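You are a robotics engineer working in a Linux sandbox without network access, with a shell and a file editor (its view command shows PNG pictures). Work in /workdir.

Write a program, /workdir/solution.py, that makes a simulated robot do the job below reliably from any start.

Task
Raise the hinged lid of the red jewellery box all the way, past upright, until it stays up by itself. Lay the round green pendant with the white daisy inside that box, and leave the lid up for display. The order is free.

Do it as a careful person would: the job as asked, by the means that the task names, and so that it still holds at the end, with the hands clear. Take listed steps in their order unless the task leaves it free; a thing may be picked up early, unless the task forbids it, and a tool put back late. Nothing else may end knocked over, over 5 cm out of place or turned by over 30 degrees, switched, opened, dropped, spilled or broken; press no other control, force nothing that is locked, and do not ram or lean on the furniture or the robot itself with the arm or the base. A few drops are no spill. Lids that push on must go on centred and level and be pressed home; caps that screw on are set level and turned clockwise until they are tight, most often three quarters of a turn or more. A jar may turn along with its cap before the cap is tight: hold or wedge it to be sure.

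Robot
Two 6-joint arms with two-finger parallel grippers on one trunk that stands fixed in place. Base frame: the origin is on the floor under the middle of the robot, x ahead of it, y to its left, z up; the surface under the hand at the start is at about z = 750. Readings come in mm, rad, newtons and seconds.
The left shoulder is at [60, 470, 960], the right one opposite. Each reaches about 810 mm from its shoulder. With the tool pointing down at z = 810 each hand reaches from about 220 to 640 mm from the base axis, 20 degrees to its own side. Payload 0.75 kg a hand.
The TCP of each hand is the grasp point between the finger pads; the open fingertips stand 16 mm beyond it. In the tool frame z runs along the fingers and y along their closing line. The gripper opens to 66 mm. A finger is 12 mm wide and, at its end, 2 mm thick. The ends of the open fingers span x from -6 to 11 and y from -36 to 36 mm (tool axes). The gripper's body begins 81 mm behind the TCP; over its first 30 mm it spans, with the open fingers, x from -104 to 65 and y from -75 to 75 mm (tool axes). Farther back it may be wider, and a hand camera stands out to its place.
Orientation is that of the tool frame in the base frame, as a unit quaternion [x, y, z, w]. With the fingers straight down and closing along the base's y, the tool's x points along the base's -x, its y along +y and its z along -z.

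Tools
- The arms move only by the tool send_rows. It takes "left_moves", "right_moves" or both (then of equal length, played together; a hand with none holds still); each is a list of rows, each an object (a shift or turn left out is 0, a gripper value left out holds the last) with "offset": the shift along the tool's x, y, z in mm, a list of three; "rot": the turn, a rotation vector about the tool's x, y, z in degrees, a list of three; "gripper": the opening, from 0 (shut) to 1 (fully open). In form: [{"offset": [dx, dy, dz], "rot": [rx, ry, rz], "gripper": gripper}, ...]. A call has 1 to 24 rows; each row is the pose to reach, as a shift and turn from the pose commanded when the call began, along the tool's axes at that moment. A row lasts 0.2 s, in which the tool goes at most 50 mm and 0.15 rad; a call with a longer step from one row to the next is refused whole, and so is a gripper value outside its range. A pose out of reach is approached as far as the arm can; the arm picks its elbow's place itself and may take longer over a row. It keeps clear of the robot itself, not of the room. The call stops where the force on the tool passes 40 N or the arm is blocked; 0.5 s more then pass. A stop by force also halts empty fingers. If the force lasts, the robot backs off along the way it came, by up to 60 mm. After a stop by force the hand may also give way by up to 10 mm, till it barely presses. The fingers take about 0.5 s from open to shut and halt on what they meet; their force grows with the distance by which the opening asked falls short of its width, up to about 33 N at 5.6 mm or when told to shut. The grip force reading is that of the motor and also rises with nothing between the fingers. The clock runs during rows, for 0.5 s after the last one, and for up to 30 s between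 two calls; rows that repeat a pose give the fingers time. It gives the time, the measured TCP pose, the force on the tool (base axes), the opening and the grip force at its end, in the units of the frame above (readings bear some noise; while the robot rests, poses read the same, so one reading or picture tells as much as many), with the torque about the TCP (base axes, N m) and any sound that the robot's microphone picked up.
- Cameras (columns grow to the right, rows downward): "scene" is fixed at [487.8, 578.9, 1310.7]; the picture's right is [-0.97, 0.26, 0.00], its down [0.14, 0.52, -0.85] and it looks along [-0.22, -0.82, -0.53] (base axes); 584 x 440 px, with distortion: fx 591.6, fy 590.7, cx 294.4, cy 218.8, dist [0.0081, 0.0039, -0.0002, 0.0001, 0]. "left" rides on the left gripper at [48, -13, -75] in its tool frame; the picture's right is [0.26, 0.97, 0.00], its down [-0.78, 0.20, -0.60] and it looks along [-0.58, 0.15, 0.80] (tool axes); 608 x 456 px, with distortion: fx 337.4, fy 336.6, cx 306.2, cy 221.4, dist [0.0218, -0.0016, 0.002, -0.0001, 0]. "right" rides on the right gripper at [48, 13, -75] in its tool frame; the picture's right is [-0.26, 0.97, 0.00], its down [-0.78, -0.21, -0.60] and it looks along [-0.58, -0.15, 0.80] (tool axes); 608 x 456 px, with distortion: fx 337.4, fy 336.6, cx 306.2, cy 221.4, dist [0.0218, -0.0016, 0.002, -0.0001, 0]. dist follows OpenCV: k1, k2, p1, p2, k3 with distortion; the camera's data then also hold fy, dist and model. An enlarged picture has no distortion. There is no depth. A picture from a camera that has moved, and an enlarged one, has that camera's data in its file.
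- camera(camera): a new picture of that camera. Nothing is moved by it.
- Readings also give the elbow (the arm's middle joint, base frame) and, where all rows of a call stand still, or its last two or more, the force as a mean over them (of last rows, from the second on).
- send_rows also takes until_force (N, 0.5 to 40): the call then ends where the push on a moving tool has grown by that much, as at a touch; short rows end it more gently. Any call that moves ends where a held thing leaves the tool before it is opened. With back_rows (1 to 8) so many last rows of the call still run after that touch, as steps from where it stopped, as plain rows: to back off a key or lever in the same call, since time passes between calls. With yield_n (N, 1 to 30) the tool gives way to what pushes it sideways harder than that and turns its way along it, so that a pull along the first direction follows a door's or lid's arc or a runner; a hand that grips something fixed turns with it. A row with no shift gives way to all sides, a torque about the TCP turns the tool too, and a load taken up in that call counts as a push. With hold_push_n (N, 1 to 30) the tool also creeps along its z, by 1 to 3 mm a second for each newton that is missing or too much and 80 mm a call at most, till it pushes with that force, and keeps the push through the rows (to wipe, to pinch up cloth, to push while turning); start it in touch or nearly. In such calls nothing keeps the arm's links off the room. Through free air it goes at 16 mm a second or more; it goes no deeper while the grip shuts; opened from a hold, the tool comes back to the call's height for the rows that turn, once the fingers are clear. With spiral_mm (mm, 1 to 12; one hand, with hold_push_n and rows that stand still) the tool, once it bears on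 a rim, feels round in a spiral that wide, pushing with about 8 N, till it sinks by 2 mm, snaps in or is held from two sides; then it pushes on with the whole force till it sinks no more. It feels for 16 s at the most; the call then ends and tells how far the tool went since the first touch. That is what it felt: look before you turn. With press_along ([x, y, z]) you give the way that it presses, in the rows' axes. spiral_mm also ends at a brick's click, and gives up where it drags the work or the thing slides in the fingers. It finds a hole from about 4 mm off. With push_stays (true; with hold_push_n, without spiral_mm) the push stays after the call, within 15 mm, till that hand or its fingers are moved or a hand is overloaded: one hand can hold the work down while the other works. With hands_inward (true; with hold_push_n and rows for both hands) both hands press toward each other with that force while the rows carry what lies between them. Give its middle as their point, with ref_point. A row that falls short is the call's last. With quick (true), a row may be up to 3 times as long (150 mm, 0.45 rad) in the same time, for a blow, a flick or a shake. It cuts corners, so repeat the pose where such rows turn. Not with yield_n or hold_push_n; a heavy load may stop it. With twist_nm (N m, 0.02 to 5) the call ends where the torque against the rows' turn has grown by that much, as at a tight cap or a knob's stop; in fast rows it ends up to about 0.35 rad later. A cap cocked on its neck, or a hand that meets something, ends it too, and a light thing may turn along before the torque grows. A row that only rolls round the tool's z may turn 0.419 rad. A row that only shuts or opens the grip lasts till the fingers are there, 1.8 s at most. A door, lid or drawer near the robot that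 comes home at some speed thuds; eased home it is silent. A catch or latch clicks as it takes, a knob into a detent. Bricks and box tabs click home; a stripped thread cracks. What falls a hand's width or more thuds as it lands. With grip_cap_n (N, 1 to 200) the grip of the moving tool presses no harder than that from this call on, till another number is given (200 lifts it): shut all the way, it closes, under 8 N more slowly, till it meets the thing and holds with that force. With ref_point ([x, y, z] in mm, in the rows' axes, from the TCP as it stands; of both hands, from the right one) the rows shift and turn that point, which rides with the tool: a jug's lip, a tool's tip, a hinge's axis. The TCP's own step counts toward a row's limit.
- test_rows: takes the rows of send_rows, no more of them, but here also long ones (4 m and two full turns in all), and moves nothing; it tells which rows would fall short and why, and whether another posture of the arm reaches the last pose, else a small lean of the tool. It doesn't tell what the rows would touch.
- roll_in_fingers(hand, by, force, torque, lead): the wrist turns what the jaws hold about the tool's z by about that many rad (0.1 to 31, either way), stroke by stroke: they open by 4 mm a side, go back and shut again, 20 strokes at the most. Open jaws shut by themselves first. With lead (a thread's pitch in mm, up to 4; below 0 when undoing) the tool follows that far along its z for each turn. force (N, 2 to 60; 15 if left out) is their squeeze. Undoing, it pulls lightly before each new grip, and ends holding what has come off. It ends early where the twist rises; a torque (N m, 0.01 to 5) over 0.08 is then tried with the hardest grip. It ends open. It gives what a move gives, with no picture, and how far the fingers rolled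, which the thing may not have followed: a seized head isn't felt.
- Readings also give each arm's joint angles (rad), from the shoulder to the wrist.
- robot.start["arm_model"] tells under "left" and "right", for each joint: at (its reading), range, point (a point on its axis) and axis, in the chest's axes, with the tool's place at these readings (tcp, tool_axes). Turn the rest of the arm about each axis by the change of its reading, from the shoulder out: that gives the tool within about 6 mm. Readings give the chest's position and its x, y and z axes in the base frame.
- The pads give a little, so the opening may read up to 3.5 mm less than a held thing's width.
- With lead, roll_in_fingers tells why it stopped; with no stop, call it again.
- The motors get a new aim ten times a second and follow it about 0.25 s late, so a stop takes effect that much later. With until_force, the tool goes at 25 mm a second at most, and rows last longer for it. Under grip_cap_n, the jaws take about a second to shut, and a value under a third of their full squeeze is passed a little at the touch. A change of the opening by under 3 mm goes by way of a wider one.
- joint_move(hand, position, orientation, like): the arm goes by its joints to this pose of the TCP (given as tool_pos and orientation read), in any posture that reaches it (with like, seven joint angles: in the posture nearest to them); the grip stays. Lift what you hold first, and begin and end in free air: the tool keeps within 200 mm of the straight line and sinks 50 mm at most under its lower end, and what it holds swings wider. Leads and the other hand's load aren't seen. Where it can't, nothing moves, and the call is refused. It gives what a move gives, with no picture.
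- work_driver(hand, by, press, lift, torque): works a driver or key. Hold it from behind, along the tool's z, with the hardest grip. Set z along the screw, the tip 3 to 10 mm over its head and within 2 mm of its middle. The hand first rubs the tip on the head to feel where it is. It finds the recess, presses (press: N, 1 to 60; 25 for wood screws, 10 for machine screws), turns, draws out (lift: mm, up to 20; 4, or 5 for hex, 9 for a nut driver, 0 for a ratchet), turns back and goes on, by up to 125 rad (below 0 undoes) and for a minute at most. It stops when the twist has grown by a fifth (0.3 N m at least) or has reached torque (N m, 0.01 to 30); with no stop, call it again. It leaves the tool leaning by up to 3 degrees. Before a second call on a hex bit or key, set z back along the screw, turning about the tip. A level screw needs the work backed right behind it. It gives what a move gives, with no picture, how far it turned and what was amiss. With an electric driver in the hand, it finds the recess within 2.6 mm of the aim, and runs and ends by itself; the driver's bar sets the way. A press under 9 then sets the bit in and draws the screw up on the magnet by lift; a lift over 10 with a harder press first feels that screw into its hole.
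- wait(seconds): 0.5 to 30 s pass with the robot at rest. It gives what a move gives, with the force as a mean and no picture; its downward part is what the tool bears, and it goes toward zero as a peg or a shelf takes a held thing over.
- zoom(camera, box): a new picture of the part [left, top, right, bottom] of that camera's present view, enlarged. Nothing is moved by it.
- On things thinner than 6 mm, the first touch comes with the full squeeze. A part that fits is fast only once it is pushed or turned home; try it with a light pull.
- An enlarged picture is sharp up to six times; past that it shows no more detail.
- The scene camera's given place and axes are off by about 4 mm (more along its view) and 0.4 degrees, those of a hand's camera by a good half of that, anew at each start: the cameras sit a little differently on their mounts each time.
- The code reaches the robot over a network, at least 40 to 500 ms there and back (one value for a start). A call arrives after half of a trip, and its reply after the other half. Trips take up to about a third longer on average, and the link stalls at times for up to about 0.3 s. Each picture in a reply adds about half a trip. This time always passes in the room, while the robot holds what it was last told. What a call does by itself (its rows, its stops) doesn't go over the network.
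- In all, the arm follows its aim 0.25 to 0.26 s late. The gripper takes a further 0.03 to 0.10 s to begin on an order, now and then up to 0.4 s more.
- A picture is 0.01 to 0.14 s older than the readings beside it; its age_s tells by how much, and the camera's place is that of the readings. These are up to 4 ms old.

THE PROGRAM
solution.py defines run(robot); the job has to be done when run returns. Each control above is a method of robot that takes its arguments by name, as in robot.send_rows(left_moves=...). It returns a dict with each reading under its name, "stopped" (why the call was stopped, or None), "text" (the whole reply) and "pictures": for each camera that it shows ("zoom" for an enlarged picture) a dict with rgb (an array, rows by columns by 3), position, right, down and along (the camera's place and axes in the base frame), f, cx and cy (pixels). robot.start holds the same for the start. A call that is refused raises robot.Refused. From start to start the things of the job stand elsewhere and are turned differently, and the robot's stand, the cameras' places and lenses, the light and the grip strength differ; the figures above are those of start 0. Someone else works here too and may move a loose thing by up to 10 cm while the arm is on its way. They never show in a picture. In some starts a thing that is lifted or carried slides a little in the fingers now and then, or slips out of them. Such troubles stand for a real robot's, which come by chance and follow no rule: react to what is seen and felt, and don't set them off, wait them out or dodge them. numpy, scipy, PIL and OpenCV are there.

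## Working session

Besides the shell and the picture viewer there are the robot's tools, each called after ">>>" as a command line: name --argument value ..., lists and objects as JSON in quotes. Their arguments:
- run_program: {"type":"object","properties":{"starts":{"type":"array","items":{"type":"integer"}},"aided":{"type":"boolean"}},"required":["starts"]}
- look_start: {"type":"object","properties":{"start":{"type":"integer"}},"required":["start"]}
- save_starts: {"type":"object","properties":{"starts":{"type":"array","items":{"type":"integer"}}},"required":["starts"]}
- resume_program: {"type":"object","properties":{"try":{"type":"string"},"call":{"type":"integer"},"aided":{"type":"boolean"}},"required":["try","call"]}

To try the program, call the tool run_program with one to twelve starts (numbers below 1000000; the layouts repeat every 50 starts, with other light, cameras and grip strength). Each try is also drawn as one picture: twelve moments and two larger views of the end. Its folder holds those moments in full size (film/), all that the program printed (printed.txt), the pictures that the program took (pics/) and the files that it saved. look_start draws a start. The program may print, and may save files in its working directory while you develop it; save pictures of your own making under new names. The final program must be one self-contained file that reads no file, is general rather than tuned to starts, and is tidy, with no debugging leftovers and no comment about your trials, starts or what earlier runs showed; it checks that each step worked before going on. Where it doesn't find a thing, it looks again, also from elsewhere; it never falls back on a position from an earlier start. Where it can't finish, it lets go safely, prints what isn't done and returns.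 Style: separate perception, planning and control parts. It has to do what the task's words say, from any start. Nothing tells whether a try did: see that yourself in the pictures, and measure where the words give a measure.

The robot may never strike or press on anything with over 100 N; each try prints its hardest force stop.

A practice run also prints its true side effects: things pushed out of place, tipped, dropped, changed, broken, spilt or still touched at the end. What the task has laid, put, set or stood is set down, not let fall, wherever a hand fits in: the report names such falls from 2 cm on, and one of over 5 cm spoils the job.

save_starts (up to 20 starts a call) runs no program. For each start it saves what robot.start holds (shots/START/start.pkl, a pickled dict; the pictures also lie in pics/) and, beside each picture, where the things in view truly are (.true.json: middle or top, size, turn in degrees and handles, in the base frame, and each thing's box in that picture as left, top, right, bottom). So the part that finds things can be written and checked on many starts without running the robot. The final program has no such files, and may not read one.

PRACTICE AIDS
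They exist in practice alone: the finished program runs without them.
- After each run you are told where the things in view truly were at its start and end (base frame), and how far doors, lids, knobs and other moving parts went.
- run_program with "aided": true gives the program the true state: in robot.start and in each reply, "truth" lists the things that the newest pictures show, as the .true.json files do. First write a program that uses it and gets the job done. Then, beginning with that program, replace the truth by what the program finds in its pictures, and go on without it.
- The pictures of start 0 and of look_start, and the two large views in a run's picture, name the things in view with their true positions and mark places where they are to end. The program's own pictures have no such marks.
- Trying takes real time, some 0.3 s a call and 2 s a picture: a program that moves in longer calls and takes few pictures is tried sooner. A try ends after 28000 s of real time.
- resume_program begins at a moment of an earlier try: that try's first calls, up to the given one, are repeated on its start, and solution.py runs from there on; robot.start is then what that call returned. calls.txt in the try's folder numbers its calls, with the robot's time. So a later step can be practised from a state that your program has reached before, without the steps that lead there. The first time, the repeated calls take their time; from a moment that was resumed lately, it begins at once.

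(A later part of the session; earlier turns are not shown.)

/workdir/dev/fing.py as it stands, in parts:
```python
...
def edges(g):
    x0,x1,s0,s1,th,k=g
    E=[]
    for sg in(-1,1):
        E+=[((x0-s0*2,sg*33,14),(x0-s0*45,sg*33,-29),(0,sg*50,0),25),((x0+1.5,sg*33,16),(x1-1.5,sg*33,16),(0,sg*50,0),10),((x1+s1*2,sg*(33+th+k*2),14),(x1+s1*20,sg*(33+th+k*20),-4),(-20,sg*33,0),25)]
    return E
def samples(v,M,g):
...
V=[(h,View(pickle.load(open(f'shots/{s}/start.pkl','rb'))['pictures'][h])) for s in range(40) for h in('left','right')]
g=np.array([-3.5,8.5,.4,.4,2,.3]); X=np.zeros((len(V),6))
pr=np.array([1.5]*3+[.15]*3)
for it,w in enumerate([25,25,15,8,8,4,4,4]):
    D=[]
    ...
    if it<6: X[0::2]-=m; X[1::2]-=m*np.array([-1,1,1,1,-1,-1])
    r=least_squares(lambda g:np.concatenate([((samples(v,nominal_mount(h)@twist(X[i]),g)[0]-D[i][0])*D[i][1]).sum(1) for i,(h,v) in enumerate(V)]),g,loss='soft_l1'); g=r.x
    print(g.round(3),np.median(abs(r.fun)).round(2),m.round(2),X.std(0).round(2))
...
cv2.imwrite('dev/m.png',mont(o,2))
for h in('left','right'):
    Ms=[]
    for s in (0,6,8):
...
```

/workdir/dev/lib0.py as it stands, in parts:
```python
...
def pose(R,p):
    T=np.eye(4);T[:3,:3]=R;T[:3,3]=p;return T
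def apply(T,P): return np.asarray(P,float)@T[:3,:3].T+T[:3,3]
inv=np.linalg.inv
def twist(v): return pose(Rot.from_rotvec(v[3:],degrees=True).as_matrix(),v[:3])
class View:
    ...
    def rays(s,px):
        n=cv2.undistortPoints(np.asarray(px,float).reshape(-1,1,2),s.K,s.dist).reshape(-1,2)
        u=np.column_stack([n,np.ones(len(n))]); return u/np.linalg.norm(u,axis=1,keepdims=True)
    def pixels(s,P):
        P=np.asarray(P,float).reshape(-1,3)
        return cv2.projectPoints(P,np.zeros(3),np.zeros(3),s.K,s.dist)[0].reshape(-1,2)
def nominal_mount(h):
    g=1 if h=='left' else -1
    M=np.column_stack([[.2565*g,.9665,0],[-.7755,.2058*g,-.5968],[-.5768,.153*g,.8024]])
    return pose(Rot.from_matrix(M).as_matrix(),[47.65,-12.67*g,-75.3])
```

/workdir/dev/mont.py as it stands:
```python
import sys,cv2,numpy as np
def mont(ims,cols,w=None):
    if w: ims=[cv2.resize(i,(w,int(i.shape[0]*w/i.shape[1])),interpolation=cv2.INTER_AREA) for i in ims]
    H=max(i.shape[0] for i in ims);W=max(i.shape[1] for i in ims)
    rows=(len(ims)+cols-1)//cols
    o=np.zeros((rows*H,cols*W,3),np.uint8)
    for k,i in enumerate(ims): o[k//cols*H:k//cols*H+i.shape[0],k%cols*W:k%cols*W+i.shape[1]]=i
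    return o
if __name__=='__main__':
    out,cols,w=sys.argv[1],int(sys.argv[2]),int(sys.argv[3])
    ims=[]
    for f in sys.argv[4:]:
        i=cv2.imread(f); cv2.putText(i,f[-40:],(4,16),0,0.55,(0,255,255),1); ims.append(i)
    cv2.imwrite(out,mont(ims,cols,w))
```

```bash
cd /workdir; python3 - <<'E'
s=open('dev/fing.py').read()
s=s.replace("x0,x1,s0,s1,th,k=g","x0,x1,s0,s1,th,k,ki,y0,zt=g")
a=s.index("        E+=[");b=s.index("    return E")
s=s[:a]+"        A=np.array([x0,sg*y0,zt]);da=np.array([-s0,sg*ki,-1]);C=np.array([x1,sg*(y0+th),zt]);dc=np.array([s1,sg*k,-1])\n        E+=[(A+2*da,A+45*da,(0,sg*50,0),25),(A+[1.5,0,0],(x1-2,sg*y0,zt),(0,sg*50,0),10),(C+2*dc,C+28*dc,(-20,sg*33,0),25)]\n"+s[b:]
s=s.replace("g=np.array([-3.5,8.5,.4,.4,2,.3])","g=np.array([-2.5,8,.33,.36,2,.4,.08,33,16]);g0=g.copy()")
s=s.replace("for i,(h,v) in enumerate(V)]),g,","for i,(h,v) in enumerate(V)]+[np.tile((g-g0)/[2,2,.1,.03,.5,.3,.1,.3,.2],30)]),g,")
s=s.replace("[25,25,15,8,8,4,4,4]","[20,20,15,8,8,4,4,4]")
open('dev/fing.py','w').write(s[:s.index("for h in('left','right'):\n    Ms")])
E
python3 dev/fing.py
```

```text
[-0.434  7.849  0.454  0.229  2.09   0.653  0.137 33.098 16.194] 5.01 [0. 0. 0. 0. 0. 0.] [0. 0. 0. 0. 0. 0.]
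[-2.369  7.317  0.391  0.224  2.093  0.258  0.116 33.995 18.187] 0.73 [ 0.43 -1.08  0.66 -0.11  0.02  0.22] [1.34 1.25 2.72 0.17 0.07 0.22]
[-3.217  6.895  0.381  0.232  1.847  0.324  0.112 34.498 19.371] 0.45 [ 0.11  0.75 -0.21  0.13  0.   -0.02] [1.38 1.33 3.04 0.25 0.09 0.13]
[-3.664  6.64   0.353  0.233  1.802  0.328  0.096 34.809 19.909] 0.3 [ 0.04  0.01  0.07 -0.    0.01  0.07] [1.58 1.57 3.45 0.02 0.09 0.26]
[-3.947  6.48   0.344  0.235  1.699  0.319  0.09  35.021 20.285] 0.28 [ 0.08 -0.03  0.12 -0.    0.    0.09] [1.59 1.65 3.58 0.02 0.05 0.32]
[-3.975  6.46   0.343  0.236  1.722  0.316  0.09  35.044 20.289] 0.18 [ 0.05  0.01  0.02 -0.    0.    0.08] [1.59 1.66 3.6  0.01 0.04 0.33]
[-3.719  6.638  0.353  0.226  1.893  0.351  0.095 34.869 19.763] 0.18 [ 0.05  0.02 -0.01 -0.    0.    0.08] [1.6  1.66 3.61 0.01 0.03 0.34]
[-3.54   6.777  0.359  0.217  1.988  0.379  0.098 34.739 19.375] 0.13 [ 0.09  0.03 -0.02 -0.    0.    0.12] [1.6  1.67 3.59 0.01 0.03 0.35]
[4.43367941 3.28367764 9.3136686  0.03388011 0.16652316 1.09158506]
```

View /workdir/dev/m.png

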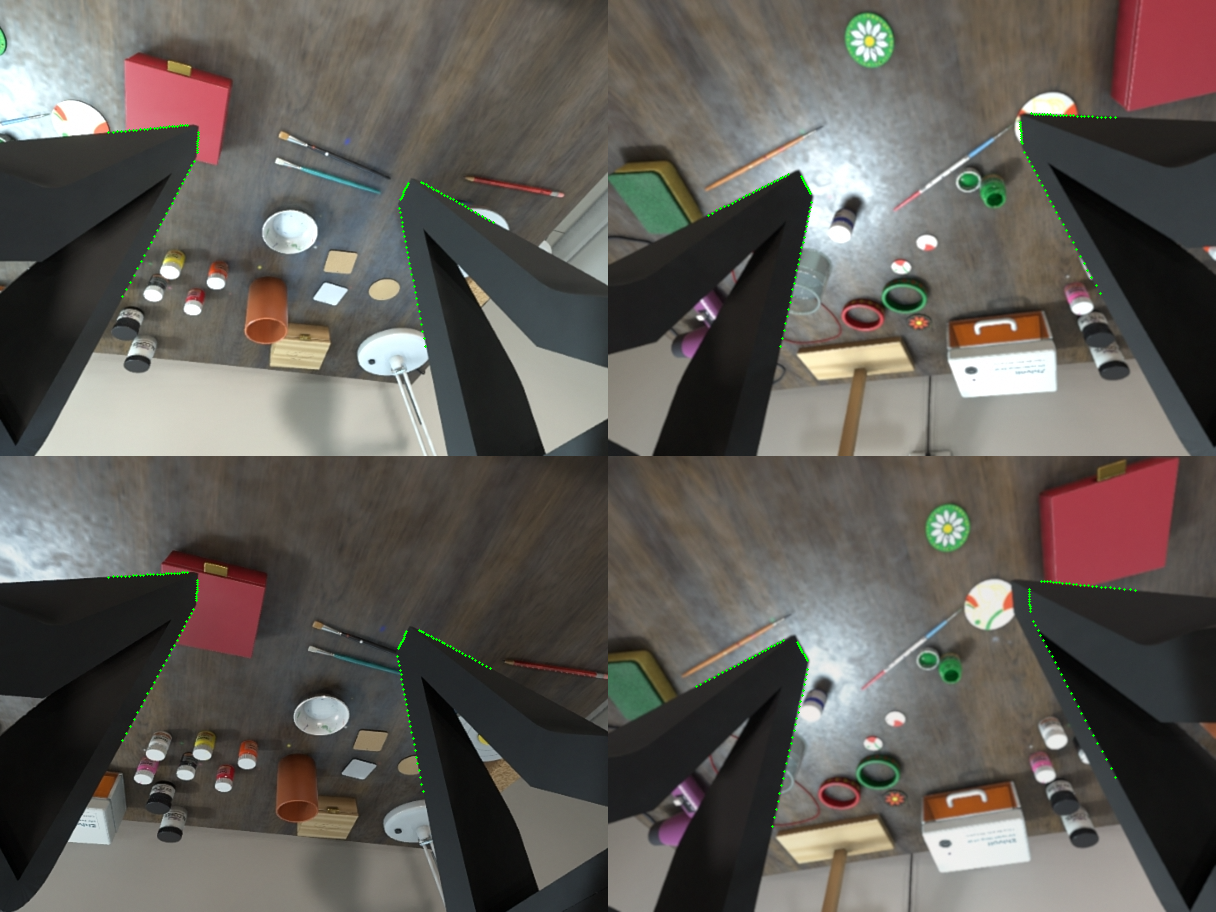

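```bash
cd /workdir; cat >> dev/lib0.py <<'E'
G=np.array([-1.6,8.3,.36,.22,2,.38,.098,33.3,16])
def finger_outline(g=None,gap=66):
    x0,x1,s0,s1,th,k,ki,y0,zt=G if g is None else g
    y0=y0-33+gap/2
    E=[]
    for sg in(-1,1):
        A=np.array([x0,sg*y0,zt]);da=np.array([-s0,sg*ki,-1]);C=np.array([x1,sg*(y0+th),zt]);dc=np.array([s1,sg*k,-1])
        E+=[(np.linspace(A+2*da,A+45*da,25),sg),(np.linspace((x1-2,sg*y0,zt),A+[1.5,0,0],10),sg),(np.linspace(C+28*dc,C+2*dc,25),sg)]
    return E
def samples(v,M,g=None):
    P=[];N=[]
    for pts,sg in finger_outline(g):
        px=v.pixels(apply(inv(M),pts)); t=px[-1]-px[0]; t/=np.linalg.norm(t)
        P.append(px);N.append(np.tile(-sg*np.array([t[1],-t[0]]),(len(px),1)))
    return np.vstack(P),np.vstack(N)
def search(v,P,N,w):
    im=cv2.GaussianBlur(np.sqrt(v.rgb.astype(np.float32)+10),(0,0),1.)
    t=np.arange(-w,w+.01,.25); Q=(P[:,None]+N[:,None]*t[None,:,None]).astype(np.float32)
    pr=cv2.remap(im,Q[...,0],Q[...,1],cv2.INTER_CUBIC,borderMode=cv2.BORDER_REPLICATE)
    gr=np.linalg.norm(np.gradient(pr,axis=1),axis=2); return P+N*t[gr.argmax(1)][:,None]
def coarse_mount(v,M):
    im=cv2.GaussianBlur(np.log(v.rgb.astype(np.float32)+20),(0,0),1.5)
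    gx,gy=cv2.Sobel(im,-1,1,0)/8,cv2.Sobel(im,-1,0,1)/8
    P,N=samples(v,M); X=apply(inv(M),np.vstack([p for p,_ in finger_outline()]))
    S=np.mgrid[-7:7.1:.5,-7:7.1:.5,-13.5:14:1.5].reshape(3,-1).T
    Y=X[None]-S[:,None]; Q=np.rint(P+v.f*(Y[...,:2]/Y[...,2:]-X[:,:2]/X[:,2:])).astype(int)
    u=Q[...,0].clip(0,im.shape[1]-1);w=Q[...,1].clip(0,im.shape[0]-1)
    d=(gx[w,u]*N[:,:1]+gy[w,u]*N[:,1:]).max(2)
    sc=np.tanh(d/.06).mean(1); return S[sc.argmax()],sc.max()
def fit_mount(v,h):
    M=nominal_mount(h); s,sc=coarse_mount(v,M); x=np.r_[s,0,0,0]
    for w in(4,2):
        P,N=samples(v,M@twist(x));Q=search(v,P,N,w)
        r=least_squares(lambda x:np.r_[((samples(v,M@twist(x))[0]-Q)*N).sum(1),x/[3,3,6,.15,.15,.3]],x,loss='soft_l1',f_scale=.5);x=r.x
    return M@twist(x),x,sc,np.median(abs(r.fun)),(Q,N)
def finger_mask(v,M,gap,grow=5):
    m=np.zeros(v.rgb.shape[:2],np.uint8); y=gap/2+.3
    for sg in(-1,1):
        P=np.array([[-1.6,y,16],[8.3,y,16],[8.3,y+2,16],[-25,y+6.4,-49],[22.6,y+26.7,-49],[31.7,y+6.4,-49]])*[1,sg,1]
        X=apply(inv(M),P); px=X[:,:2]/X[:,2:]*v.f+v.K[:2,2]
        cv2.fillConvexPoly(m,cv2.convexHull(np.rint(px).astype(np.int32)),1)
    return cv2.dilate(m,np.ones((2*grow+1,)*2,np.uint8))>0
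def redness(rgb):
    r,g,b=cv2.GaussianBlur(rgb.astype(np.float32),(0,0),.8).transpose(2,0,1)
    return (r-g-1.0*np.maximum(g-b,0)-np.maximum(b-r*.75,0))/(r+g+12)
def cuboid(lo,hi): return np.array([[x,y,z] for x in(lo[0],hi[0]) for y in (lo[1],hi[1]) for z in (lo[2],hi[2])],float)
def sil(X,u,r):
    """angular distance of unit rays outside the silhouette of hull X (camera frame) grown by r"""
    h=cv2.convexHull((X[:,:2]/X[:,2:]).astype(np.float32),returnPoints=False).ravel()
    A=X[h];B=np.roll(A,-1,0);n=np.cross(B,A);n/=np.linalg.norm(n,axis=1,keepdims=True)
    t=B-A;t/=np.linalg.norm(t,axis=1,keepdims=True);foot=A-t*(A*t).sum(1,keepdims=True)
    return (u@(n-r*foot/(foot**2).sum(1,keepdims=True)).T).max(1)
def outline(v,mask,bad=None):
    c=max(cv2.findContours(mask.astype(np.uint8),cv2.RETR_EXTERNAL,cv2.CHAIN_APPROX_NONE)[0],key=cv2.contourArea)[:,0].astype(float)
    t=np.roll(c,-4,0)-np.roll(c,4,0);N=np.c_[-t[:,1],t[:,0]]/(np.linalg.norm(t,axis=1,keepdims=True)+1e-6)
    H,W=mask.shape;k=(c[:,0]>4)&(c[:,1]>4)&(c[:,0]<W-5)&(c[:,1]<H-5)
    if bad is not None:k&=~bad[c[:,1].astype(int),c[:,0].astype(int)]
    return c[k],N[k]
def half_way(img,P,N,w=4):
    t=np.arange(-w,w+.01,.5); Q=(P[:,None]+N[:,None]*t[None,:,None]).astype(np.float32)
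    pr=cv2.remap(img,Q[...,0],Q[...,1],cv2.INTER_LINEAR,borderMode=cv2.BORDER_REPLICATE)
    g=np.maximum(-np.gradient(pr,axis=1),0)**3+1e-9
    return P+N*((g*t).sum(1)/g.sum(1))[:,None]
E
cat > dev/fing2.py <<'E'
import sys,pickle; sys.path.insert(0,'dev')
import lib0
from lib0 import *
V=[(h,View(pickle.load(open(f'shots/{s}/start.pkl','rb'))['pictures'][h])) for s in range(40) for h in('left','right')]
for it in range(2):
    F=[fit_mount(v,h) for h,v in V]; X=np.array([f[1] for f in F])
    print(X[0::2].mean(0).round(2),X[1::2].mean(0).round(2),X.std(0).round(2),np.sort([f[2] for f in F])[[0,1,2,40]].round(2),np.sort([f[3] for f in F])[[40,-3,-2,-1]].round(2))
    idx=[0,1,2,3,4,5,6]
    def gg(x): g=lib0.G.copy();g[idx]=x;return g
    r=least_squares(lambda x:np.concatenate([((samples(v,f[0],gg(x))[0]-f[4][0])*f[4][1]).sum(1) for f,(h,v) in zip(F,V)]),lib0.G[idx],loss='soft_l1'); lib0.G=gg(r.x);print(lib0.G.round(3))
E
python3 dev/fing2.py
cat > dev/arm.py <<'E'
import sys,pickle; sys.path.insert(0,'dev')
from lib0 import *
np.set_printoptions(suppress=True,precision=1,linewidth=170)
out={}
for s,B in ((0,(440,20)),(6,(440,20)),(8,(390,20))):
    st,log=pickle.load(open(f'runs/004_start{s}/log.pkl','rb'))
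    for h in('left','right'):
        M=fit_mount(View(st['pictures'][h]),h)[0]; L=[]
        for hh,pc,qc,r,p in log:
            if hh!=h: continue
            v=View(p);T=pose(Rot.from_quat(r[h+'_orientation']).as_matrix(),r[h+'_tool_pos'])
            P,N=outline(v,redness(v.rgb)>.15,finger_mask(v,M,66))
            f=cv2.GaussianBlur(v.rgb.astype(np.float32),(0,0),.7);u=v.rays(half_way(f[...,0]-f[...,1],P,N))
            C=cuboid([-48.5,-53.5,1.5],[48.5,53.5,40.5])+[*B,750]
            def TT(x): return pose(Rot.from_rotvec(x[3:],degrees=True).as_matrix()@T[:3,:3],T[:3,3]+x[:3])
            x=np.zeros(6)
            for loss,fs in(('soft_l1',3),('cauchy',2),('cauchy',.7)):
                R=least_squares(lambda x:np.r_[v.f*sil(apply(inv(TT(x)@M),C),u,1.5),x/[15,15,15,4,4,4]*fs],x,loss=loss,f_scale=fs,x_scale=[3,3,3,1,1,1]);x=R.x
            L.append((np.array(r[h+'_joint angles']),T,TT(x),np.median(abs(R.fun))))
            if s==0: print(h[0],T[:3,3],T[:3,3]-pc,x,round(np.median(abs(R.fun)),2),np.array(r[h+'_mean force']))
        out[s,h]=(st['arm_model'][h],L)
pickle.dump(out,open('dev/arm.pkl','wb'))
E
python3 dev/arm.py
```

```text
[ 0.15  0.16 -1.14 -0.04  0.14  0.01] [ 0.37  0.3  -0.65 -0.04 -0.13  0.1 ] [1.5  1.35 2.96 0.07 0.18 0.15] [0.83 0.83 0.84 0.93] [0.25 0.29 0.31 0.33]
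[-1.642  8.347  0.354  0.212  2.     0.398  0.096 33.3   16.   ]
[ 0.26  0.22 -1.17 -0.01  0.09  0.02] [ 0.27  0.37 -0.69 -0.01 -0.08  0.08] [1.47 1.36 2.97 0.07 0.13 0.14] [0.83 0.84 0.84 0.93] [0.24 0.3  0.34 0.35]
[-1.628  8.302  0.351  0.211  2.163  0.4    0.094 33.3   16.   ]
l [338.7  31.  891. ] [-1.9  4.4 -7.3] [-4.2 -7.3  1.5 -2.4 -1.3  1.9] 0.08 [-8.  15.3  0.5]
l [394.   30.1 913.7] [-1.3  0.2 -7.3] [-3.3 -6.7 -0.8 -1.1 -2.1  2.6] 0.17 [ 3.5 -5.4  4.4]
l [372.8  13.5 825.7] [ -2.3   6.  -27.2] [-3.5 -7.2  1.4 -2.5 -1.4  1.8] 0.07 [ 13.7 -21.7  -3.9]
l [403.2  48.9 870.4] [ -4.2   3.4 -29. ] [-5.3 -4.  -1.3 -2.9 -3.3  2. ] 0.32 [ 4.4 -5.9 -6.5]
l [377.1 114.7 829.6] [ -4.8   2.6 -19. ] [-0.9 -1.9  3.  -1.3 -0.8  2.3] 0.35 [ 11.1 -11.   -5.1]
l [354.7  81.9 853.4] [ -3.5   7.3 -22.5] [65.6 -0.3 62.5 -2.9 35.7  1.3] 0.87 [ 1.5  0.2 -8.4]
l [346.3  -6.1 844.7] [-0.8  3.8 -7.7] [-4.6 -7.8  0.6 -2.7 -1.4  1.5] 0.07 [-8.8 20.   0.2]
l [386.5  78.6 861.4] [ -4.    3.  -21.9] [ 56.   38.6  11.4 -18.5  26.8  -9.5] 3.85 [ 11.6 -14.7  -3. ]
l [328.2  14.5 862.8] [-1.2  3.8 -7.3] [ 5.6 -7.7 18.5 -3.5  6.4  0.9] 1.05 [-4.7 16.2  1. ]
l [347.8 129.4 843.3] [ -4.3   2.6 -15.4] [-1.3 -0.3  4.9 -1.6 -0.5  2.1] 0.18 [ 7.4 -8.6 -4.5]
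l [406.9  54.6 863. ] [-1.4  3.8 -7.1] [-2.1 -6.4  1.4 -1.3 -1.4  2.4] 0.15 [-13.3  16.5  -1.1]
l [370.7 100.1 847.1] [ -4.1   3.5 -20.3] [-1.9 -3.5  1.8 -2.  -1.1  1.9] 0.34 [ 11.2 -13.9  -3.2]
l [339.2 102.5 854.9] [ -0.9   4.4 -16.5] [-8.4 -5.3  6.3 -3.   1.3  0.5] 0.14 [  8.3 -11.3  -4.9]
l [360.6  64.2 894.1] [-2.9  1.9 -6.8] [-1.9 -5.4  2.2 -1.8 -1.   2.2] 0.11 [-11.6  15.1  -1.9]
l [380.7  66.4 909.3] [-2.4  1.  -6.8] [-2.1 -5.4  1.2 -1.2 -1.5  2.3] 0.15 [-15.8  19.   -3.5]
l [346.9  35.8 864.9] [ -2.2   4.4 -23.9] [-3.4 -6.7  0.7 -2.1 -1.6  2.1] 0.09 [ 13.  -19.3  -1.8]
l [402.4  24.1 860.6] [ -4.    4.1 -17.7] [-2.8 -5.8 -1.  -1.2 -2.   2.6] 0.14 [ 7.1 -9.8  0.8]
l [360.4  16.8 836.6] [ -3.3   9.3 -29.2] [-4.9 -8.1  2.3 -3.  -0.7  1.3] 0.13 [ 1.1 -1.1 -6.5]
r [359.5 -33.2 902.3] [-2.  -4.4 -6.8] [-1.  -1.6  0.6  0.7  1.2  2.3] 0.07 [ -8.2 -13.3   0.6]
r [374.9 -39.8 870.6] [-2.6 -2.9 -6.8] [-0.9 -1.3  1.   0.9  1.4  2.4] 0.07 [-12.6 -16.   -0.7]
r [400.3 -36.7 852.4] [-2.7 -2.4 -7.3] [-0.9 -1.3  0.9  1.2  1.6  2.4] 0.07 [-15.1 -18.5  -0.6]
r [352.1   1.3 862.1] [ -1.4  -4.9 -27.2] [-1.2 -1.8 -0.4  0.5  1.5  2.3] 0.07 [10.  16.9 -3.3]
r [326.8 -46.6 828.6] [ -0.9  -5.4 -20.8] [ 1.5 -4.4 -0.6 -0.7  0.2  1. ] 0.07 [ 8.  14.7 -6.1]
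r [378.7   2.9 838.7] [-2.8 -2.8 -8. ] [-0.7 -1.4 -0.1  0.6  1.3  2.3] 0.05 [-14.1 -21.3   0.1]
r [385.5  16.4 865.7] [-0.5 -3.1 -8.8] [-1.6 -1.8 -0.2  0.9  1.2  2.7] 0.11 [-16.  -26.1  -1.9]
r [379.4 -83.8 857.3] [ -3.7  -2.5 -21.5] [ 2.1 -2.3  2.4  0.5 -0.   1.6] 0.08 [11.7 13.1 -4.5]
r [332.2 -45.  844.5] [ 1.1 -1.5 -1.8] [ 2.6 -4.8 -1.  -1.1  0.   0.8] 0.07 [1.5 2.4 5.4]
r [363.  -16.8 844.8] [-3.5 -4.1 -7.4] [ 1.5 -3.3 -0.2 -0.8  0.8  1.3] 0.12 [ -8.5 -15.1   1.7]
r [365.2  -2.1 920.6] [-1.9 -1.2 -8.2] [-3.2 -0.2  0.8  1.   1.4  2.9] 0.13 [-18.8 -26.9  -5.6]
r [394.2  22.3 867.5] [-0.1 -1.4 -4.6] [-1.5 -2.1 -0.6  0.7  1.3  2.6] 0.12 [1.7 1.8 4.9]
r [323.5 -16.6 825.3] [ -0.9  -6.1 -22.2] [ 1.5 -5.9 -2.1 -1.4  0.5  0.8] 0.07 [ 5.7 16.4 -7.1]
r [397.8   3.7 882. ] [-2.7 -1.5 -8.3] [-1.8 -1.   0.2  0.7  1.1  2.6] 0.11 [-18.1 -25.4  -3.1]
r [381.  -17.7 846.6] [ -1.9  -4.7 -27.3] [-0.6 -1.6  0.4  0.9  1.5  2.1] 0.1 [15.2 21.3 -2.9]
r [325.3  57.4 887.1] [-0.4 -2.9 -8.5] [-0.9 -3.1  1.7  0.4  2.6  3.1] 0.12 [-11.7 -31.1  -3.2]
r [401.2 -14.1 841.7] [ -4.1  -3.6 -28.4] [-0.3 -1.5  0.8  0.8  1.2  2.3] 0.07 [15.7 21.6 -3.3]
r [367.1 -63.3 868. ] [ -3.2  -2.5 -22.1] [ 0.5 -2.1  0.9  0.6  0.6  1.8] 0.05 [11.6 15.7 -3.2]
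```

```bash
cd /workdir; cat >> dev/lib0.py <<'E'
J=[0,1,3,4,5,6]
def fk(m,q):
    T=pose(np.eye(3),[0,0,960.])
    for j in J:
        R=Rot.from_rotvec(np.array(m['axis'][j])*(q[j]-m['at'][j])).as_matrix();p=np.array(m['point'][j]);T=T@pose(R,p-R@p)
    return T@pose(Rot.from_matrix(np.array(m['tool_axes']).T).as_matrix(),m['tcp'])
def diff(A,B): return np.r_[A[:3,3]-B[:3,3],Rot.from_matrix(A[:3,:3]@B[:3,:3].T).as_rotvec(degrees=True)]
def ik(m,T,q0):
    def Q(x): q=np.array(q0,float);q[J]+=x;return q
    r=least_squares(lambda x:diff(fk(m,Q(x)),T),np.zeros(6));return Q(r.x),np.linalg.norm(r.fun)
E
cat > dev/arm2.py <<'E'
import sys,pickle; sys.path.insert(0,'dev')
from lib0 import *
np.set_printoptions(suppress=True,precision=1,linewidth=170)
out=pickle.load(open('dev/arm.pkl','rb'))
for (s,h),(m,L) in out.items():
    L=[l for l in L if l[3]<.2]
    def res(x):
        o=np.zeros(7);o[J]=np.radians(x[:6]);return np.array([diff(Tt,fk(m,q+o)@inv(fk(m,q))@T@twist(x[6:])) for q,T,Tt,_ in L])
    r=least_squares(lambda x:np.r_[(res(x)*[1,1,1,3,3,3]).ravel(),x[6:]*[1,1,1,5,5,5]],np.zeros(12),loss='soft_l1')
    print(s,h,len(L),r.x,'rms',np.sqrt((res(r.x)**2).mean(0)),'raw',res(r.x*0).mean(0),res(r.x*0).std(0),'fk',np.abs([diff(T,fk(m,q)) for q,T,_,_ in L]).max(0))
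    if (s,h) in[(0,'right'),(8,'right')]:
        for l,e in zip(L,res(r.x)): print('   ',np.degrees(l[0][J]),e)
st,log=pickle.load(open('runs/004_start0/log.pkl','rb'));qp=np.array(st['right_joint angles'])
for hh,pc,qc,r,p in log[18:]:
    q=np.array(r[hh+'_joint angles']);qq,e=ik(st['arm_model'][hh],pose(Rot.from_quat(qc).as_matrix(),pc),q)
    print(np.degrees(q-qp)[J],np.array2string(np.degrees(q-qq)[J],precision=2),round(e,1));qp=q
E
python3 dev/arm2.py
```

```text
0 left 12 [ 0.8 -0.7  1.  -0.5 -2.4  3.2  1.1  0.1 -0.   0.2 -0.   0. ] rms [0.6 0.9 1.5 0.1 0.3 0.1] raw [-3.5 -6.   1.7 -2.  -1.1  2. ] [1.8 1.9 2.  0.7 0.9 0.6] fk [0.4 0.5 0.8 0.1 0.1 0.2]
0 right 18 [-0.6 -0.2  0.2  1.9  0.2 -3.4  0.4 -0.6  0.2 -0.1 -0.1 -0. ] rms [0.6 0.5 0.7 0.2 0.3 0.1] raw [-0.3 -2.3  0.3  0.4  1.1  2.1] [1.5 1.4 1.  0.8 0.6 0.7] fk [0.7 0.6 0.5 0.1 0.1 0.2]
    [56.6 31.5 75.1 -3.2 63.5 15.6] [0.  0.  0.3 0.1 0.  0. ]
    [53.7 36.7 71.9  0.1 65.2 -1.2] [-0.  -0.1  0.2 -0.   0.1  0.2]
    [ 51.6  45.9  58.3   0.7  74.9 -18.4] [-0.2 -0.5 -0.1 -0.   0.1  0. ]
    [60.7 42.4 63.4 -7.5 68.9 42.6] [ 0.   0.1 -0.4  0.1 -0.1  0. ]
    [ 63.2  26.5 105.2 -33.4  25.4  53.7] [-0.2  0.   0.2  0.  -0.1 -0.1]
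    [57.6 47.3 58.7 -4.7 68.  33.3] [ 0.2  0.2 -0.5 -0.  -0.1 -0. ]
    [57.6 53.2 42.  -4.1 81.9 45.2] [-0.4 -0.4 -0.7  0.1 -0.3  0. ]
    [ 46.4  23.7 101.8  19.2  31.8 -35.4] [ 0.5 -0.6  1.2 -0.1  0.1  0.1]
    [ 63.1  24.  108.6 -46.6  20.5  65.6] [ 0.   0.1  0.  -0.1  0.  -0.1]
    [ 61.5  32.1  90.6 -25.8  35.5  49. ] [ 0.6  0.8  0.7 -0.2  0.2 -0.1]
    [56.6 51.2 35.3  0.7 97.  24.6] [-2.   0.9 -0.4 -0.2 -0.4 -0.1]
    [58.3 53.8 40.9 -7.6 80.2 54.2] [-0.3 -0.5 -0.7  0.2 -0.2 -0. ]
    [ 70.2  33.   97.3 -52.   37.   88. ] [-0.2 -0.3 -0.3  0.1 -0.2 -0.1]
    [55.3 50.5 44.  -2.4 81.7 24. ] [-0.7  0.3 -0.5 -0.2 -0.4 -0.1]
    [55.4 43.2 64.8 -2.3 66.2 15.3] [ 0.2 -0.1 -0.2  0.1  0.2 -0.1]
    [ 68.   55.4  34.8 -14.1  87.6  76.8] [ 0.4 -1.3  2.4  0.5  0.7  0.3]
    [53.5 44.4 63.7 -1.  62.7  3.9] [0.1 0.  0.1 0.  0.  0.1]
    [52.1 26.4 92.2  3.2 44.1 -8. ] [ 0.2 -0.3  0.3  0.   0.  -0. ]
6 left 7 [-1.7 -0.5  0.1  4.3  0.9  1.  -0.2  0.2 -0.2  0.1  0.3 -0. ] rms [0.3 0.3 0.4 0.2 0.2 0.1] raw [ 0.6  5.2  2.7 -1.8  4.   3.5] [0.6 1.2 2.1 0.1 0.1 1.1] fk [0.5 0.4 0.6 0.2 0.1 0.1]
6 right 18 [ 0.7  0.4 -0.6 -1.9  0.4 -0.7  0.   0.8 -0.5  0.   0.1 -0. ] rms [19.6  0.6 14.4  0.1  7.7  0.1] raw [ 3.6  2.4  3.3 -1.3  0.4  1.9] [19.2  1.5 14.2  0.2  7.4  0.4] fk [0.7 0.4 0.7 0.2 0.2 0.2]
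8 left 8 [-0.7 -0.3  0.7  1.5 -0.2  0.4 -0.2 -0.3 -0.2  0.  -0.  -0. ] rms [0.4 0.5 0.3 0.2 0.2 0.1] raw [-0.   2.2 -0.6 -0.6  1.3  1.5] [0.6 1.1 1.  0.2 0.2 0.2] fk [0.3 0.5 0.6 0.1 0.1 0.2]
8 right 17 [-1.2 -0.3  0.3  2.3  1.  -0.1 -0.6 -0.4  0.5 -0.  -0.1  0. ] rms [1.  0.7 1.6 0.2 0.5 0.1] raw [ 3.  -6.8 -0.3  0.2  2.2 -2.1] [2.6 2.2 1.6 0.2 0.6 0.6] fk [0.7 0.5 0.7 0.1 0.1 0.1]
    [ 70.2  43.6  64.3 -21.8  68.   79.2] [ 0.1 -0.6  0.4  0.3  0.1  0.2]
    [61.9 28.7 82.9 -4.4 60.1 21.6] [-0.3  0.  -0.2  0.  -0.1 -0. ]
    [58.6 31.5 81.2 -0.7 61.3  4.1] [ 0.2 -0.1  0.5 -0.1  0.2  0.1]
    [ 56.   39.   71.    0.4  68.9 -14. ] [ 0.5 -0.2  0.6 -0.1  0.2 -0. ]
    [65.7 37.4 72.2 -8.5 65.6 48.6] [-0.6  0.1 -1.1 -0.1 -0.4  0.1]
    [62.3 41.4 69.8 -5.8 63.  38.8] [ 0.1  0.2 -0.7  0.  -0.3  0. ]
    [62.2 45.2 57.1 -4.4 74.9 49.9] [-0.6  0.6 -0.4  0.  -0.3  0. ]
    [ 51.8  18.4 110.   17.1  27.4 -29.4] [ 0.9 -0.7  1.   0.   0.5  0.1]
    [ 69.9  21.3 113.3 -52.8  22.9  77.6] [ 0.7 -0.8  0.4 -0.2  0.1 -0.1]
    [ 67.1  28.5  97.  -30.2  34.8  58.5] [ 0.8  0.1  0.4 -0.2  0.4 -0.2]
    [61.  41.9 52.5  1.  88.9 29.1] [-3.2  1.5 -0.7 -0.3 -0.9 -0.1]
    [62.7 46.1 55.4 -8.2 73.9 59.7] [-0.5  0.2 -0.6  0.1 -0.5  0.1]
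    [ 76.5  31.  101.  -53.6  39.8  95. ] [ 0.3 -1.3 -0.6  0.3 -0.3  0.1]
    [59.6 42.2 59.5 -2.6 74.3 28.5] [-0.4  1.2  0.1 -0.3 -0.1 -0.2]
    [60.2 37.5 74.9 -3.3 61.9 20.2] [-0.1  0.1 -0.1 -0.  -0.1 -0. ]
    [ 72.8  48.8  47.3 -14.4  82.9  82.9] [ 1.3 -0.5  6.   0.4  1.7  0.4]
    [58.  38.5 74.4 -2.  58.   8.9] [ 0.   0.2 -0.3 -0.  -0.  -0.1]
[ 15.7  23.1  -6.2  -3.2 -27.6 -25.1] [-0.11  0.25  0.78 -0.02  0.22  0.07] 0.0
[ -2.9   5.2  -3.2   3.3   1.7 -16.8] [-0.02  0.23  0.92 -0.03 -0.27  0.02] 0.0
[ -2.1   9.2 -13.6   0.6   9.7 -17.2] [ 0.08  0.49  0.45  0.01  0.19 -0.02] 0.0
[ 9.1 -3.5  5.1 -8.2 -6.  61. ] [-0.24  2.69  0.18  0.18  0.09 -0.4 ] 0.0
[  2.5 -15.9  41.8 -25.9 -43.5  11.1] [-0.19  2.39 -0.11  0.22  0.2  -0.19] 0.0
[ -5.6  20.8 -46.5  28.7  42.6 -20.4] [0.11 0.55 0.5  0.01 0.08 0.24] 0.0
[  0.    5.9 -16.7   0.6  13.9  11.9] [-0.12  0.56  0.61 -0.09 -0.07 -0.16] 0.0
[-11.2 -29.5  59.8  23.3 -50.1 -80.6] [ 0.13  2.54 -0.22 -0.55  0.49  0.72] 0.0
[ 16.7   0.3   6.8 -65.8 -11.3 101. ] [-0.21  0.18  0.03 -0.47  0.02  0.25] 0.0
[ -1.6   8.1 -18.   20.8  15.  -16.6] [ 0.08  0.24  0.9  -0.26 -0.04  0.23] 0.0
[ -4.9  19.1 -55.3  26.5  61.5 -24.4] [ 0.19  0.59  0.54 -0.39  0.04  0.16] 0.0
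[  1.7   2.6   5.6  -8.3 -16.8  29.6] [-0.15  0.3   0.31  0.18 -0.02 -0.14] 0.0
[ 11.9 -20.8  56.4 -44.4 -43.2  33.8] [-0.18  2.48 -0.22  0.47  0.43 -0.31] 0.0
[-14.9  17.5 -53.3  49.6  44.7 -64. ] [ 0.17  0.62  0.29 -0.24  0.24  0.44] 0.0
[  0.1  -7.3  20.8   0.1 -15.5  -8.7] [-0.14  2.84 -0.07  0.12  0.13  0.32] 0.0
[ 12.6  12.2 -30.  -11.8  21.4  61.5] [-0.14  0.55  0.57  0.16  0.01 -0.17] 0.0
[-14.5 -11.   28.9  13.1 -24.9 -72.9] [ 0.19  2.84 -0.1  -0.15  0.14  0.18] 0.0
[ -1.4 -18.   28.5   4.2 -18.6 -11.9] [ 0.06  2.58 -0.27  0.26  0.53 -0.29] 0.0
```

```bash
cd /workdir; cat dev/lib0.py > solution.py; cat >> solution.py <<'E'
import pickle
def tool_R(yaw,pitch):
    return (Rot.from_euler('z',yaw,degrees=True)*Rot.from_euler('y',180-pitch,degrees=True))
def run(robot):
    log=[];rng=np.random.default_rng(2)
    for h,g in(('left',1),('right',-1)):
        m=robot.start['arm_model'][h]
        for p,yaw,pit in(([330,g*30,860],0,30),([280,g*200,850],-g*50,10),([470,g*90,920],0,35)):
            R=tool_R(yaw,pit);C=pose(R.as_matrix(),p)
            r=robot.joint_move(hand=h,position=p,orientation=list(R.as_quat()))
            c,_=ik(m,C,r[h+'_joint angles']);c0=c.copy()
            log.append((h,'jm',c.copy(),r))
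            steps=[-1]*5+[0,0]+[.5]*8+[0]+[-4,0,4,0,-3,3]
            for s in steps:
                c=c+np.radians(s)*np.array([.5,1,0,.6,.6,.6,.6]);N=fk(m,c);D=inv(C)@N;C=N
                n=1 if abs(s)<2 else 4
                rows=[{'offset':list(D[:3,3]*k/n),'rot':list(Rot.from_matrix(D[:3,:3]).as_rotvec(degrees=True)*k/n)} for k in range(1,n+1)]
                r=robot.send_rows(**{h+'_moves':rows});log.append((h,s,c.copy(),r))
            for k in range(3):
                r=robot.wait(seconds=4);log.append((h,'w',c.copy(),r))
        robot.joint_move(hand=h,position=[300,g*300,1000],orientation=list(tool_R(-g*30,0).as_quat()))
    pickle.dump((robot.start,log),open('log.pkl','wb'))
E
```

```text
(no output)
```

>>> run_program --starts '[6]' --aided true

```text
start 6: the program ran to its end; ended at 223 s after 158 calls; force stops 0; side effects: box red lid was not taken as far as it goes; picture: runs/005_start6/film.png
truly, at the start (base frame, mm): red jewellery box lid middle [439.0, 20.0, 788.0], turned to -0.0 degrees (shut 0.0, open 105.0); daisy pendant middle [272.0, -121.0, 751.0], turned -164.0 degrees; red jewellery box inside top [440.0, 20.0, 755.0], turned -90.0 degrees; flat paint brush middle [455.0, 235.0, 754.0], turned -98.0 degrees; red jewellery box middle [440.0, 20.0, 767.0], turned -90.0 degrees; resin brush middle [488.0, 235.0, 753.0], turned -94.0 degrees; half-painted pendant middle [500.0, -101.0, 751.0], turned -90.0 degrees; mixing dish middle [590.0, 200.0, 763.0], turned -60.0 degrees; green paint jar middle [568.0, -170.0, 768.0], turned -98.0 degrees; fine paint brush middle [536.0, -220.0, 753.0], turned 117.0 degrees; green paint jar lid middle [552.0, -197.0, 755.0], turned -90.0 degrees; banding wheel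 middle [530.0, 460.0, 798.0], turned to -0.0 degrees (shut 0.0, open 360.0)
truly, at the end (base frame, mm): red jewellery box lid middle [439.0, 20.0, 788.0], turned to -0.0 degrees (shut 0.0, open 105.0); daisy pendant middle [272.0, -121.0, 751.0], turned -164.0 degrees; red jewellery box inside top [440.0, 20.0, 755.0], turned -90.0 degrees; flat paint brush middle [455.0, 235.0, 754.0], turned -98.0 degrees; resin brush middle [488.0, 235.0, 753.0], turned -94.0 degrees; wooden liner brush middle [465.0, -445.0, 753.0], turned 103.0 degrees; fine paint brush middle [536.0, -220.0, 753.0], turned 117.0 degrees; banding wheel middle [530.0, 460.0, 798.0], turned to -0.0 degrees (shut 0.0, open 360.0); blue paint jar lid middle [575.0, -375.0, 785.0], turned -80.0 degrees; pencil middle [430.0, 520.0, 754.0], turned -86.0 degrees; green paint jar lid middle [552.0, -197.0, 755.0], turned -90.0 degrees; blue paint jar middle [575.0, -375.0, 768.0], turned -80.0 degrees; half-painted pendant middle [500.0, -101.0, 751.0], turned -90.0 degrees; cotton bud middle [535.0, -460.0, 752.0], turned 70.0 degrees; banding wheel base middle [530.0, 460.0, 768.0], turned -90.0 degrees; green paint jar middle [568.0, -170.0, 768.0], turned -98.0 degrees
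truly, parts that move: red jewellery box lid turns from 0 (shut) to 105 (open) degrees: -0 at the start, -0 to -0 on the way, -0 at the end; banding wheel turns from 0 (shut) to 360 (open) degrees: -0 at the start, -0 to -0 on the way, -0 at the end
```

```bash
cd /workdir; python3 - <<'E'
import sys,pickle; sys.path.insert(0,'dev')
from lib0 import *
np.set_printoptions(suppress=True,precision=2,linewidth=170)
st,log=pickle.load(open('runs/005_start6/log.pkl','rb'))
for h,s,c,r in log[:26]:
    print(s,r['t'],np.degrees(np.array(r[h+'_joint angles'])-c)[J],r[h+'_contact_force'],r['stopped'] or '')
for k in range(6):
    L=log[26*k:26*k+26];E=np.array([np.degrees(np.array(r[h+'_joint angles'])-c)[J] for h,s,c,r in L]);print(np.degrees(L[0][2])[J].round(0))
    for j in(1,2):print('  ',' '.join('%.1f'%e for e in E[:,j]))
E
```

```text
jm 1.5 [ 0.08  0.31 -0.15  0.27  0.53 -0.02] [0.8, -2.8, 5.5] 
-1 2.4 [ 0.18  1.36  0.45  0.53  0.22 -0.11] [-1.1, 0.9, -0.8] 
-1 3.2 [0.28 2.36 0.88 0.27 0.13 0.49] [-0.6, 0.9, -6.7] 
-1 4.0 [0.38 2.68 0.68 0.12 0.33 0.4 ] [-0.8, -0.7, -6.5] 
-1 4.9 [0.36 2.7  0.65 0.15 0.64 0.49] [-1.4, -0.8, -6.2] 
-1 5.7 [ 0.23  2.61  0.68  0.46  0.32 -0.  ] [-0.4, -1.5, -7.4] 
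0 6.5 [ 0.17  2.5   0.56  0.46  0.32 -0.11] [-0.7, -1.0, -7.6] 
0 7.4 [ 0.17  2.5   0.45  0.46  0.32 -0.11] [-0.4, -1.4, -6.3] 
0.5 8.3 [-0.08  2.    0.15  0.05 -0.09  0.1 ] [5.3, -8.8, -1.7] 
0.5 9.2 [-0.04  1.5  -0.04 -0.14 -0.16 -0.08] [2.5, -3.5, -1.1] 
0.5 10.0 [-0.12  1.   -0.22 -0.15  0.11  0.02] [2.9, -2.7, 0.8] 
0.5 10.8 [-0.14  0.5  -0.01  0.12  0.21 -0.11] [-1.3, 5.8, 2.3] 
0.5 11.7 [-0.1   0.29  0.04 -0.18  0.03  0.1 ] [0.6, -2.3, 5.0] 
0.5 12.5 [-0.12  0.19  0.08  0.04 -0.1  -0.08] [2.1, -2.1, 3.5] 
0.5 13.3 [-0.2   0.2  -0.05  0.14 -0.29 -0.38] [1.4, -1.8, 3.0] 
0.5 14.3 [-0.05  0.28  0.17 -0.05 -0.3   0.29] [0.2, 1.6, 3.0] 
0 15.2 [-0.05  0.39  0.17  0.07 -0.19  0.29] [-0.4, 1.6, 3.4] 
-4 16.6 [0.34 2.67 0.68 0.06 0.5  0.57] [-0.7, -1.5, -7.0] 
0 17.4 [0.34 2.67 0.56 0.06 0.5  0.57] [0.7, -1.5, -7.0] 
4 18.9 [-0.05  0.22  0.17 -0.28 -0.3   0.18] [1.7, -1.0, 3.5] 
0 19.7 [-0.05  0.28  0.17 -0.28 -0.19  0.18] [0.4, -1.0, 4.0] 
-3 21.1 [ 0.13  2.42  1.05  0.26 -0.1   0.37] [-0.7, -0.2, -7.4] 
3 22.6 [-0.05  0.22  0.17 -0.16 -0.3   0.01] [1.5, -2.4, 4.3] 
w 27.2 [-0.05  0.28  0.34 -0.16 -0.3   0.12] [1.3, -2.0, 4.4] 
w 31.8 [ 0.06  0.28  0.45 -0.16 -0.3   0.12] [0.2, 0.4, 3.7] 
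w 36.5 [ 0.06  0.39  0.57 -0.16 -0.3   0.12] [-0.5, 1.2, 3.4] 
[ 69.  32.  87. -35.  54.  88.]
   0.3 1.4 2.4 2.7 2.7 2.6 2.5 2.5 2.0 1.5 1.0 0.5 0.3 0.2 0.2 0.3 0.4 2.7 2.7 0.2 0.3 2.4 0.2 0.3 0.3 0.4
   -0.1 0.5 0.9 0.7 0.7 0.7 0.6 0.4 0.1 -0.0 -0.2 -0.0 0.0 0.1 -0.0 0.2 0.2 0.7 0.6 0.2 0.2 1.1 0.2 0.3 0.5 0.6
[ 51.   7. 126.  -0.  37.   1.]
   1.7 1.9 1.7 1.7 1.8 1.8 1.7 1.7 1.2 0.7 0.2 -0.1 -0.1 -0.2 0.0 -0.0 -0.0 1.9 1.9 0.1 0.1 1.8 0.1 0.1 0.2 0.2
   -0.1 0.6 0.8 1.0 0.7 1.0 1.0 0.9 0.6 0.3 0.1 0.2 0.3 0.0 0.2 -0.1 -0.1 0.6 0.5 -0.2 -0.1 0.7 -0.2 0.1 0.1 0.2
[ 52.  30.  81. -35.  52.  70.]
   0.1 1.2 2.2 2.3 2.4 2.3 2.3 2.2 1.7 1.2 0.7 0.3 0.3 0.3 0.2 0.2 0.3 2.7 2.6 0.5 0.5 2.5 0.2 0.3 0.4 0.5
   1.0 1.1 1.0 1.0 0.8 1.1 1.0 0.9 0.6 0.3 0.3 -0.0 0.0 0.0 -0.1 0.1 0.2 0.7 0.6 -0.2 -0.1 0.9 0.2 0.3 0.4 0.4
[ 69.  32.  87. -35.  54.  88.]
   0.2 1.3 2.3 2.4 2.5 2.7 2.6 2.6 2.1 1.5 1.0 0.5 0.3 0.5 0.4 0.3 0.3 2.6 2.5 0.2 0.3 2.4 0.2 0.3 0.4 0.4
   -0.2 0.4 0.7 0.9 0.5 0.5 0.5 0.4 0.1 0.2 -0.1 -0.3 -0.3 -0.3 -0.2 0.0 0.1 0.8 0.7 0.1 0.1 1.1 0.0 0.1 0.3 0.3
[ 51.   7. 126.  -0.  37.   1.]
   1.9 1.8 1.9 1.8 1.9 1.7 1.7 1.7 1.2 0.7 0.2 -0.2 -0.0 -0.1 0.0 -0.2 -0.1 1.5 1.5 -0.2 -0.1 1.6 -0.2 -0.1 0.0 0.0
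   -0.3 0.5 0.5 0.7 0.4 0.9 0.7 0.7 0.4 0.1 -0.2 -0.2 0.0 0.0 -0.2 -0.2 -0.1 1.0 0.9 0.1 0.2 0.8 -0.1 0.2 0.2 0.3
[ 52.  30.  81. -35.  52.  70.]
   0.2 1.3 2.3 2.5 2.7 2.5 2.4 2.4 1.9 1.4 0.9 0.4 0.1 0.2 0.1 0.1 0.1 2.4 2.4 0.1 0.1 2.7 0.4 0.5 0.5 0.7
   1.0 1.0 1.0 0.9 0.8 1.0 0.9 0.9 0.6 0.4 0.8 0.6 0.3 0.2 0.3 0.1 0.2 1.1 1.1 0.2 0.3 0.3 0.1 0.3 0.3 0.4
```

```bash
cd /workdir; python3 - <<'E'
import sys,pickle; sys.path.insert(0,'dev')
from lib0 import *
from mont import mont
out=pickle.load(open('dev/arm.pkl','rb'));o=[]
for s in(0,6,8):
    st,log=pickle.load(open(f'runs/004_start{s}/log.pkl','rb'))
    L=out[s,'left'][1]+out[s,'right'][1]
    for l,e in zip(L,log):
        if abs(diff(l[1],l[2])[3:]).max()>7:
            im=e[4]['rgb'][...,::-1].copy(); c=cv2.findContours((redness(e[4]['rgb'])>.15).astype(np.uint8),cv2.RETR_EXTERNAL,cv2.CHAIN_APPROX_NONE)[0];cv2.drawContours(im,c,-1,(0,255,0),1);o.append(im)
print(len(o));cv2.imwrite('dev/m.png',mont(o[:6],3,500))
E
```

```text
13
```

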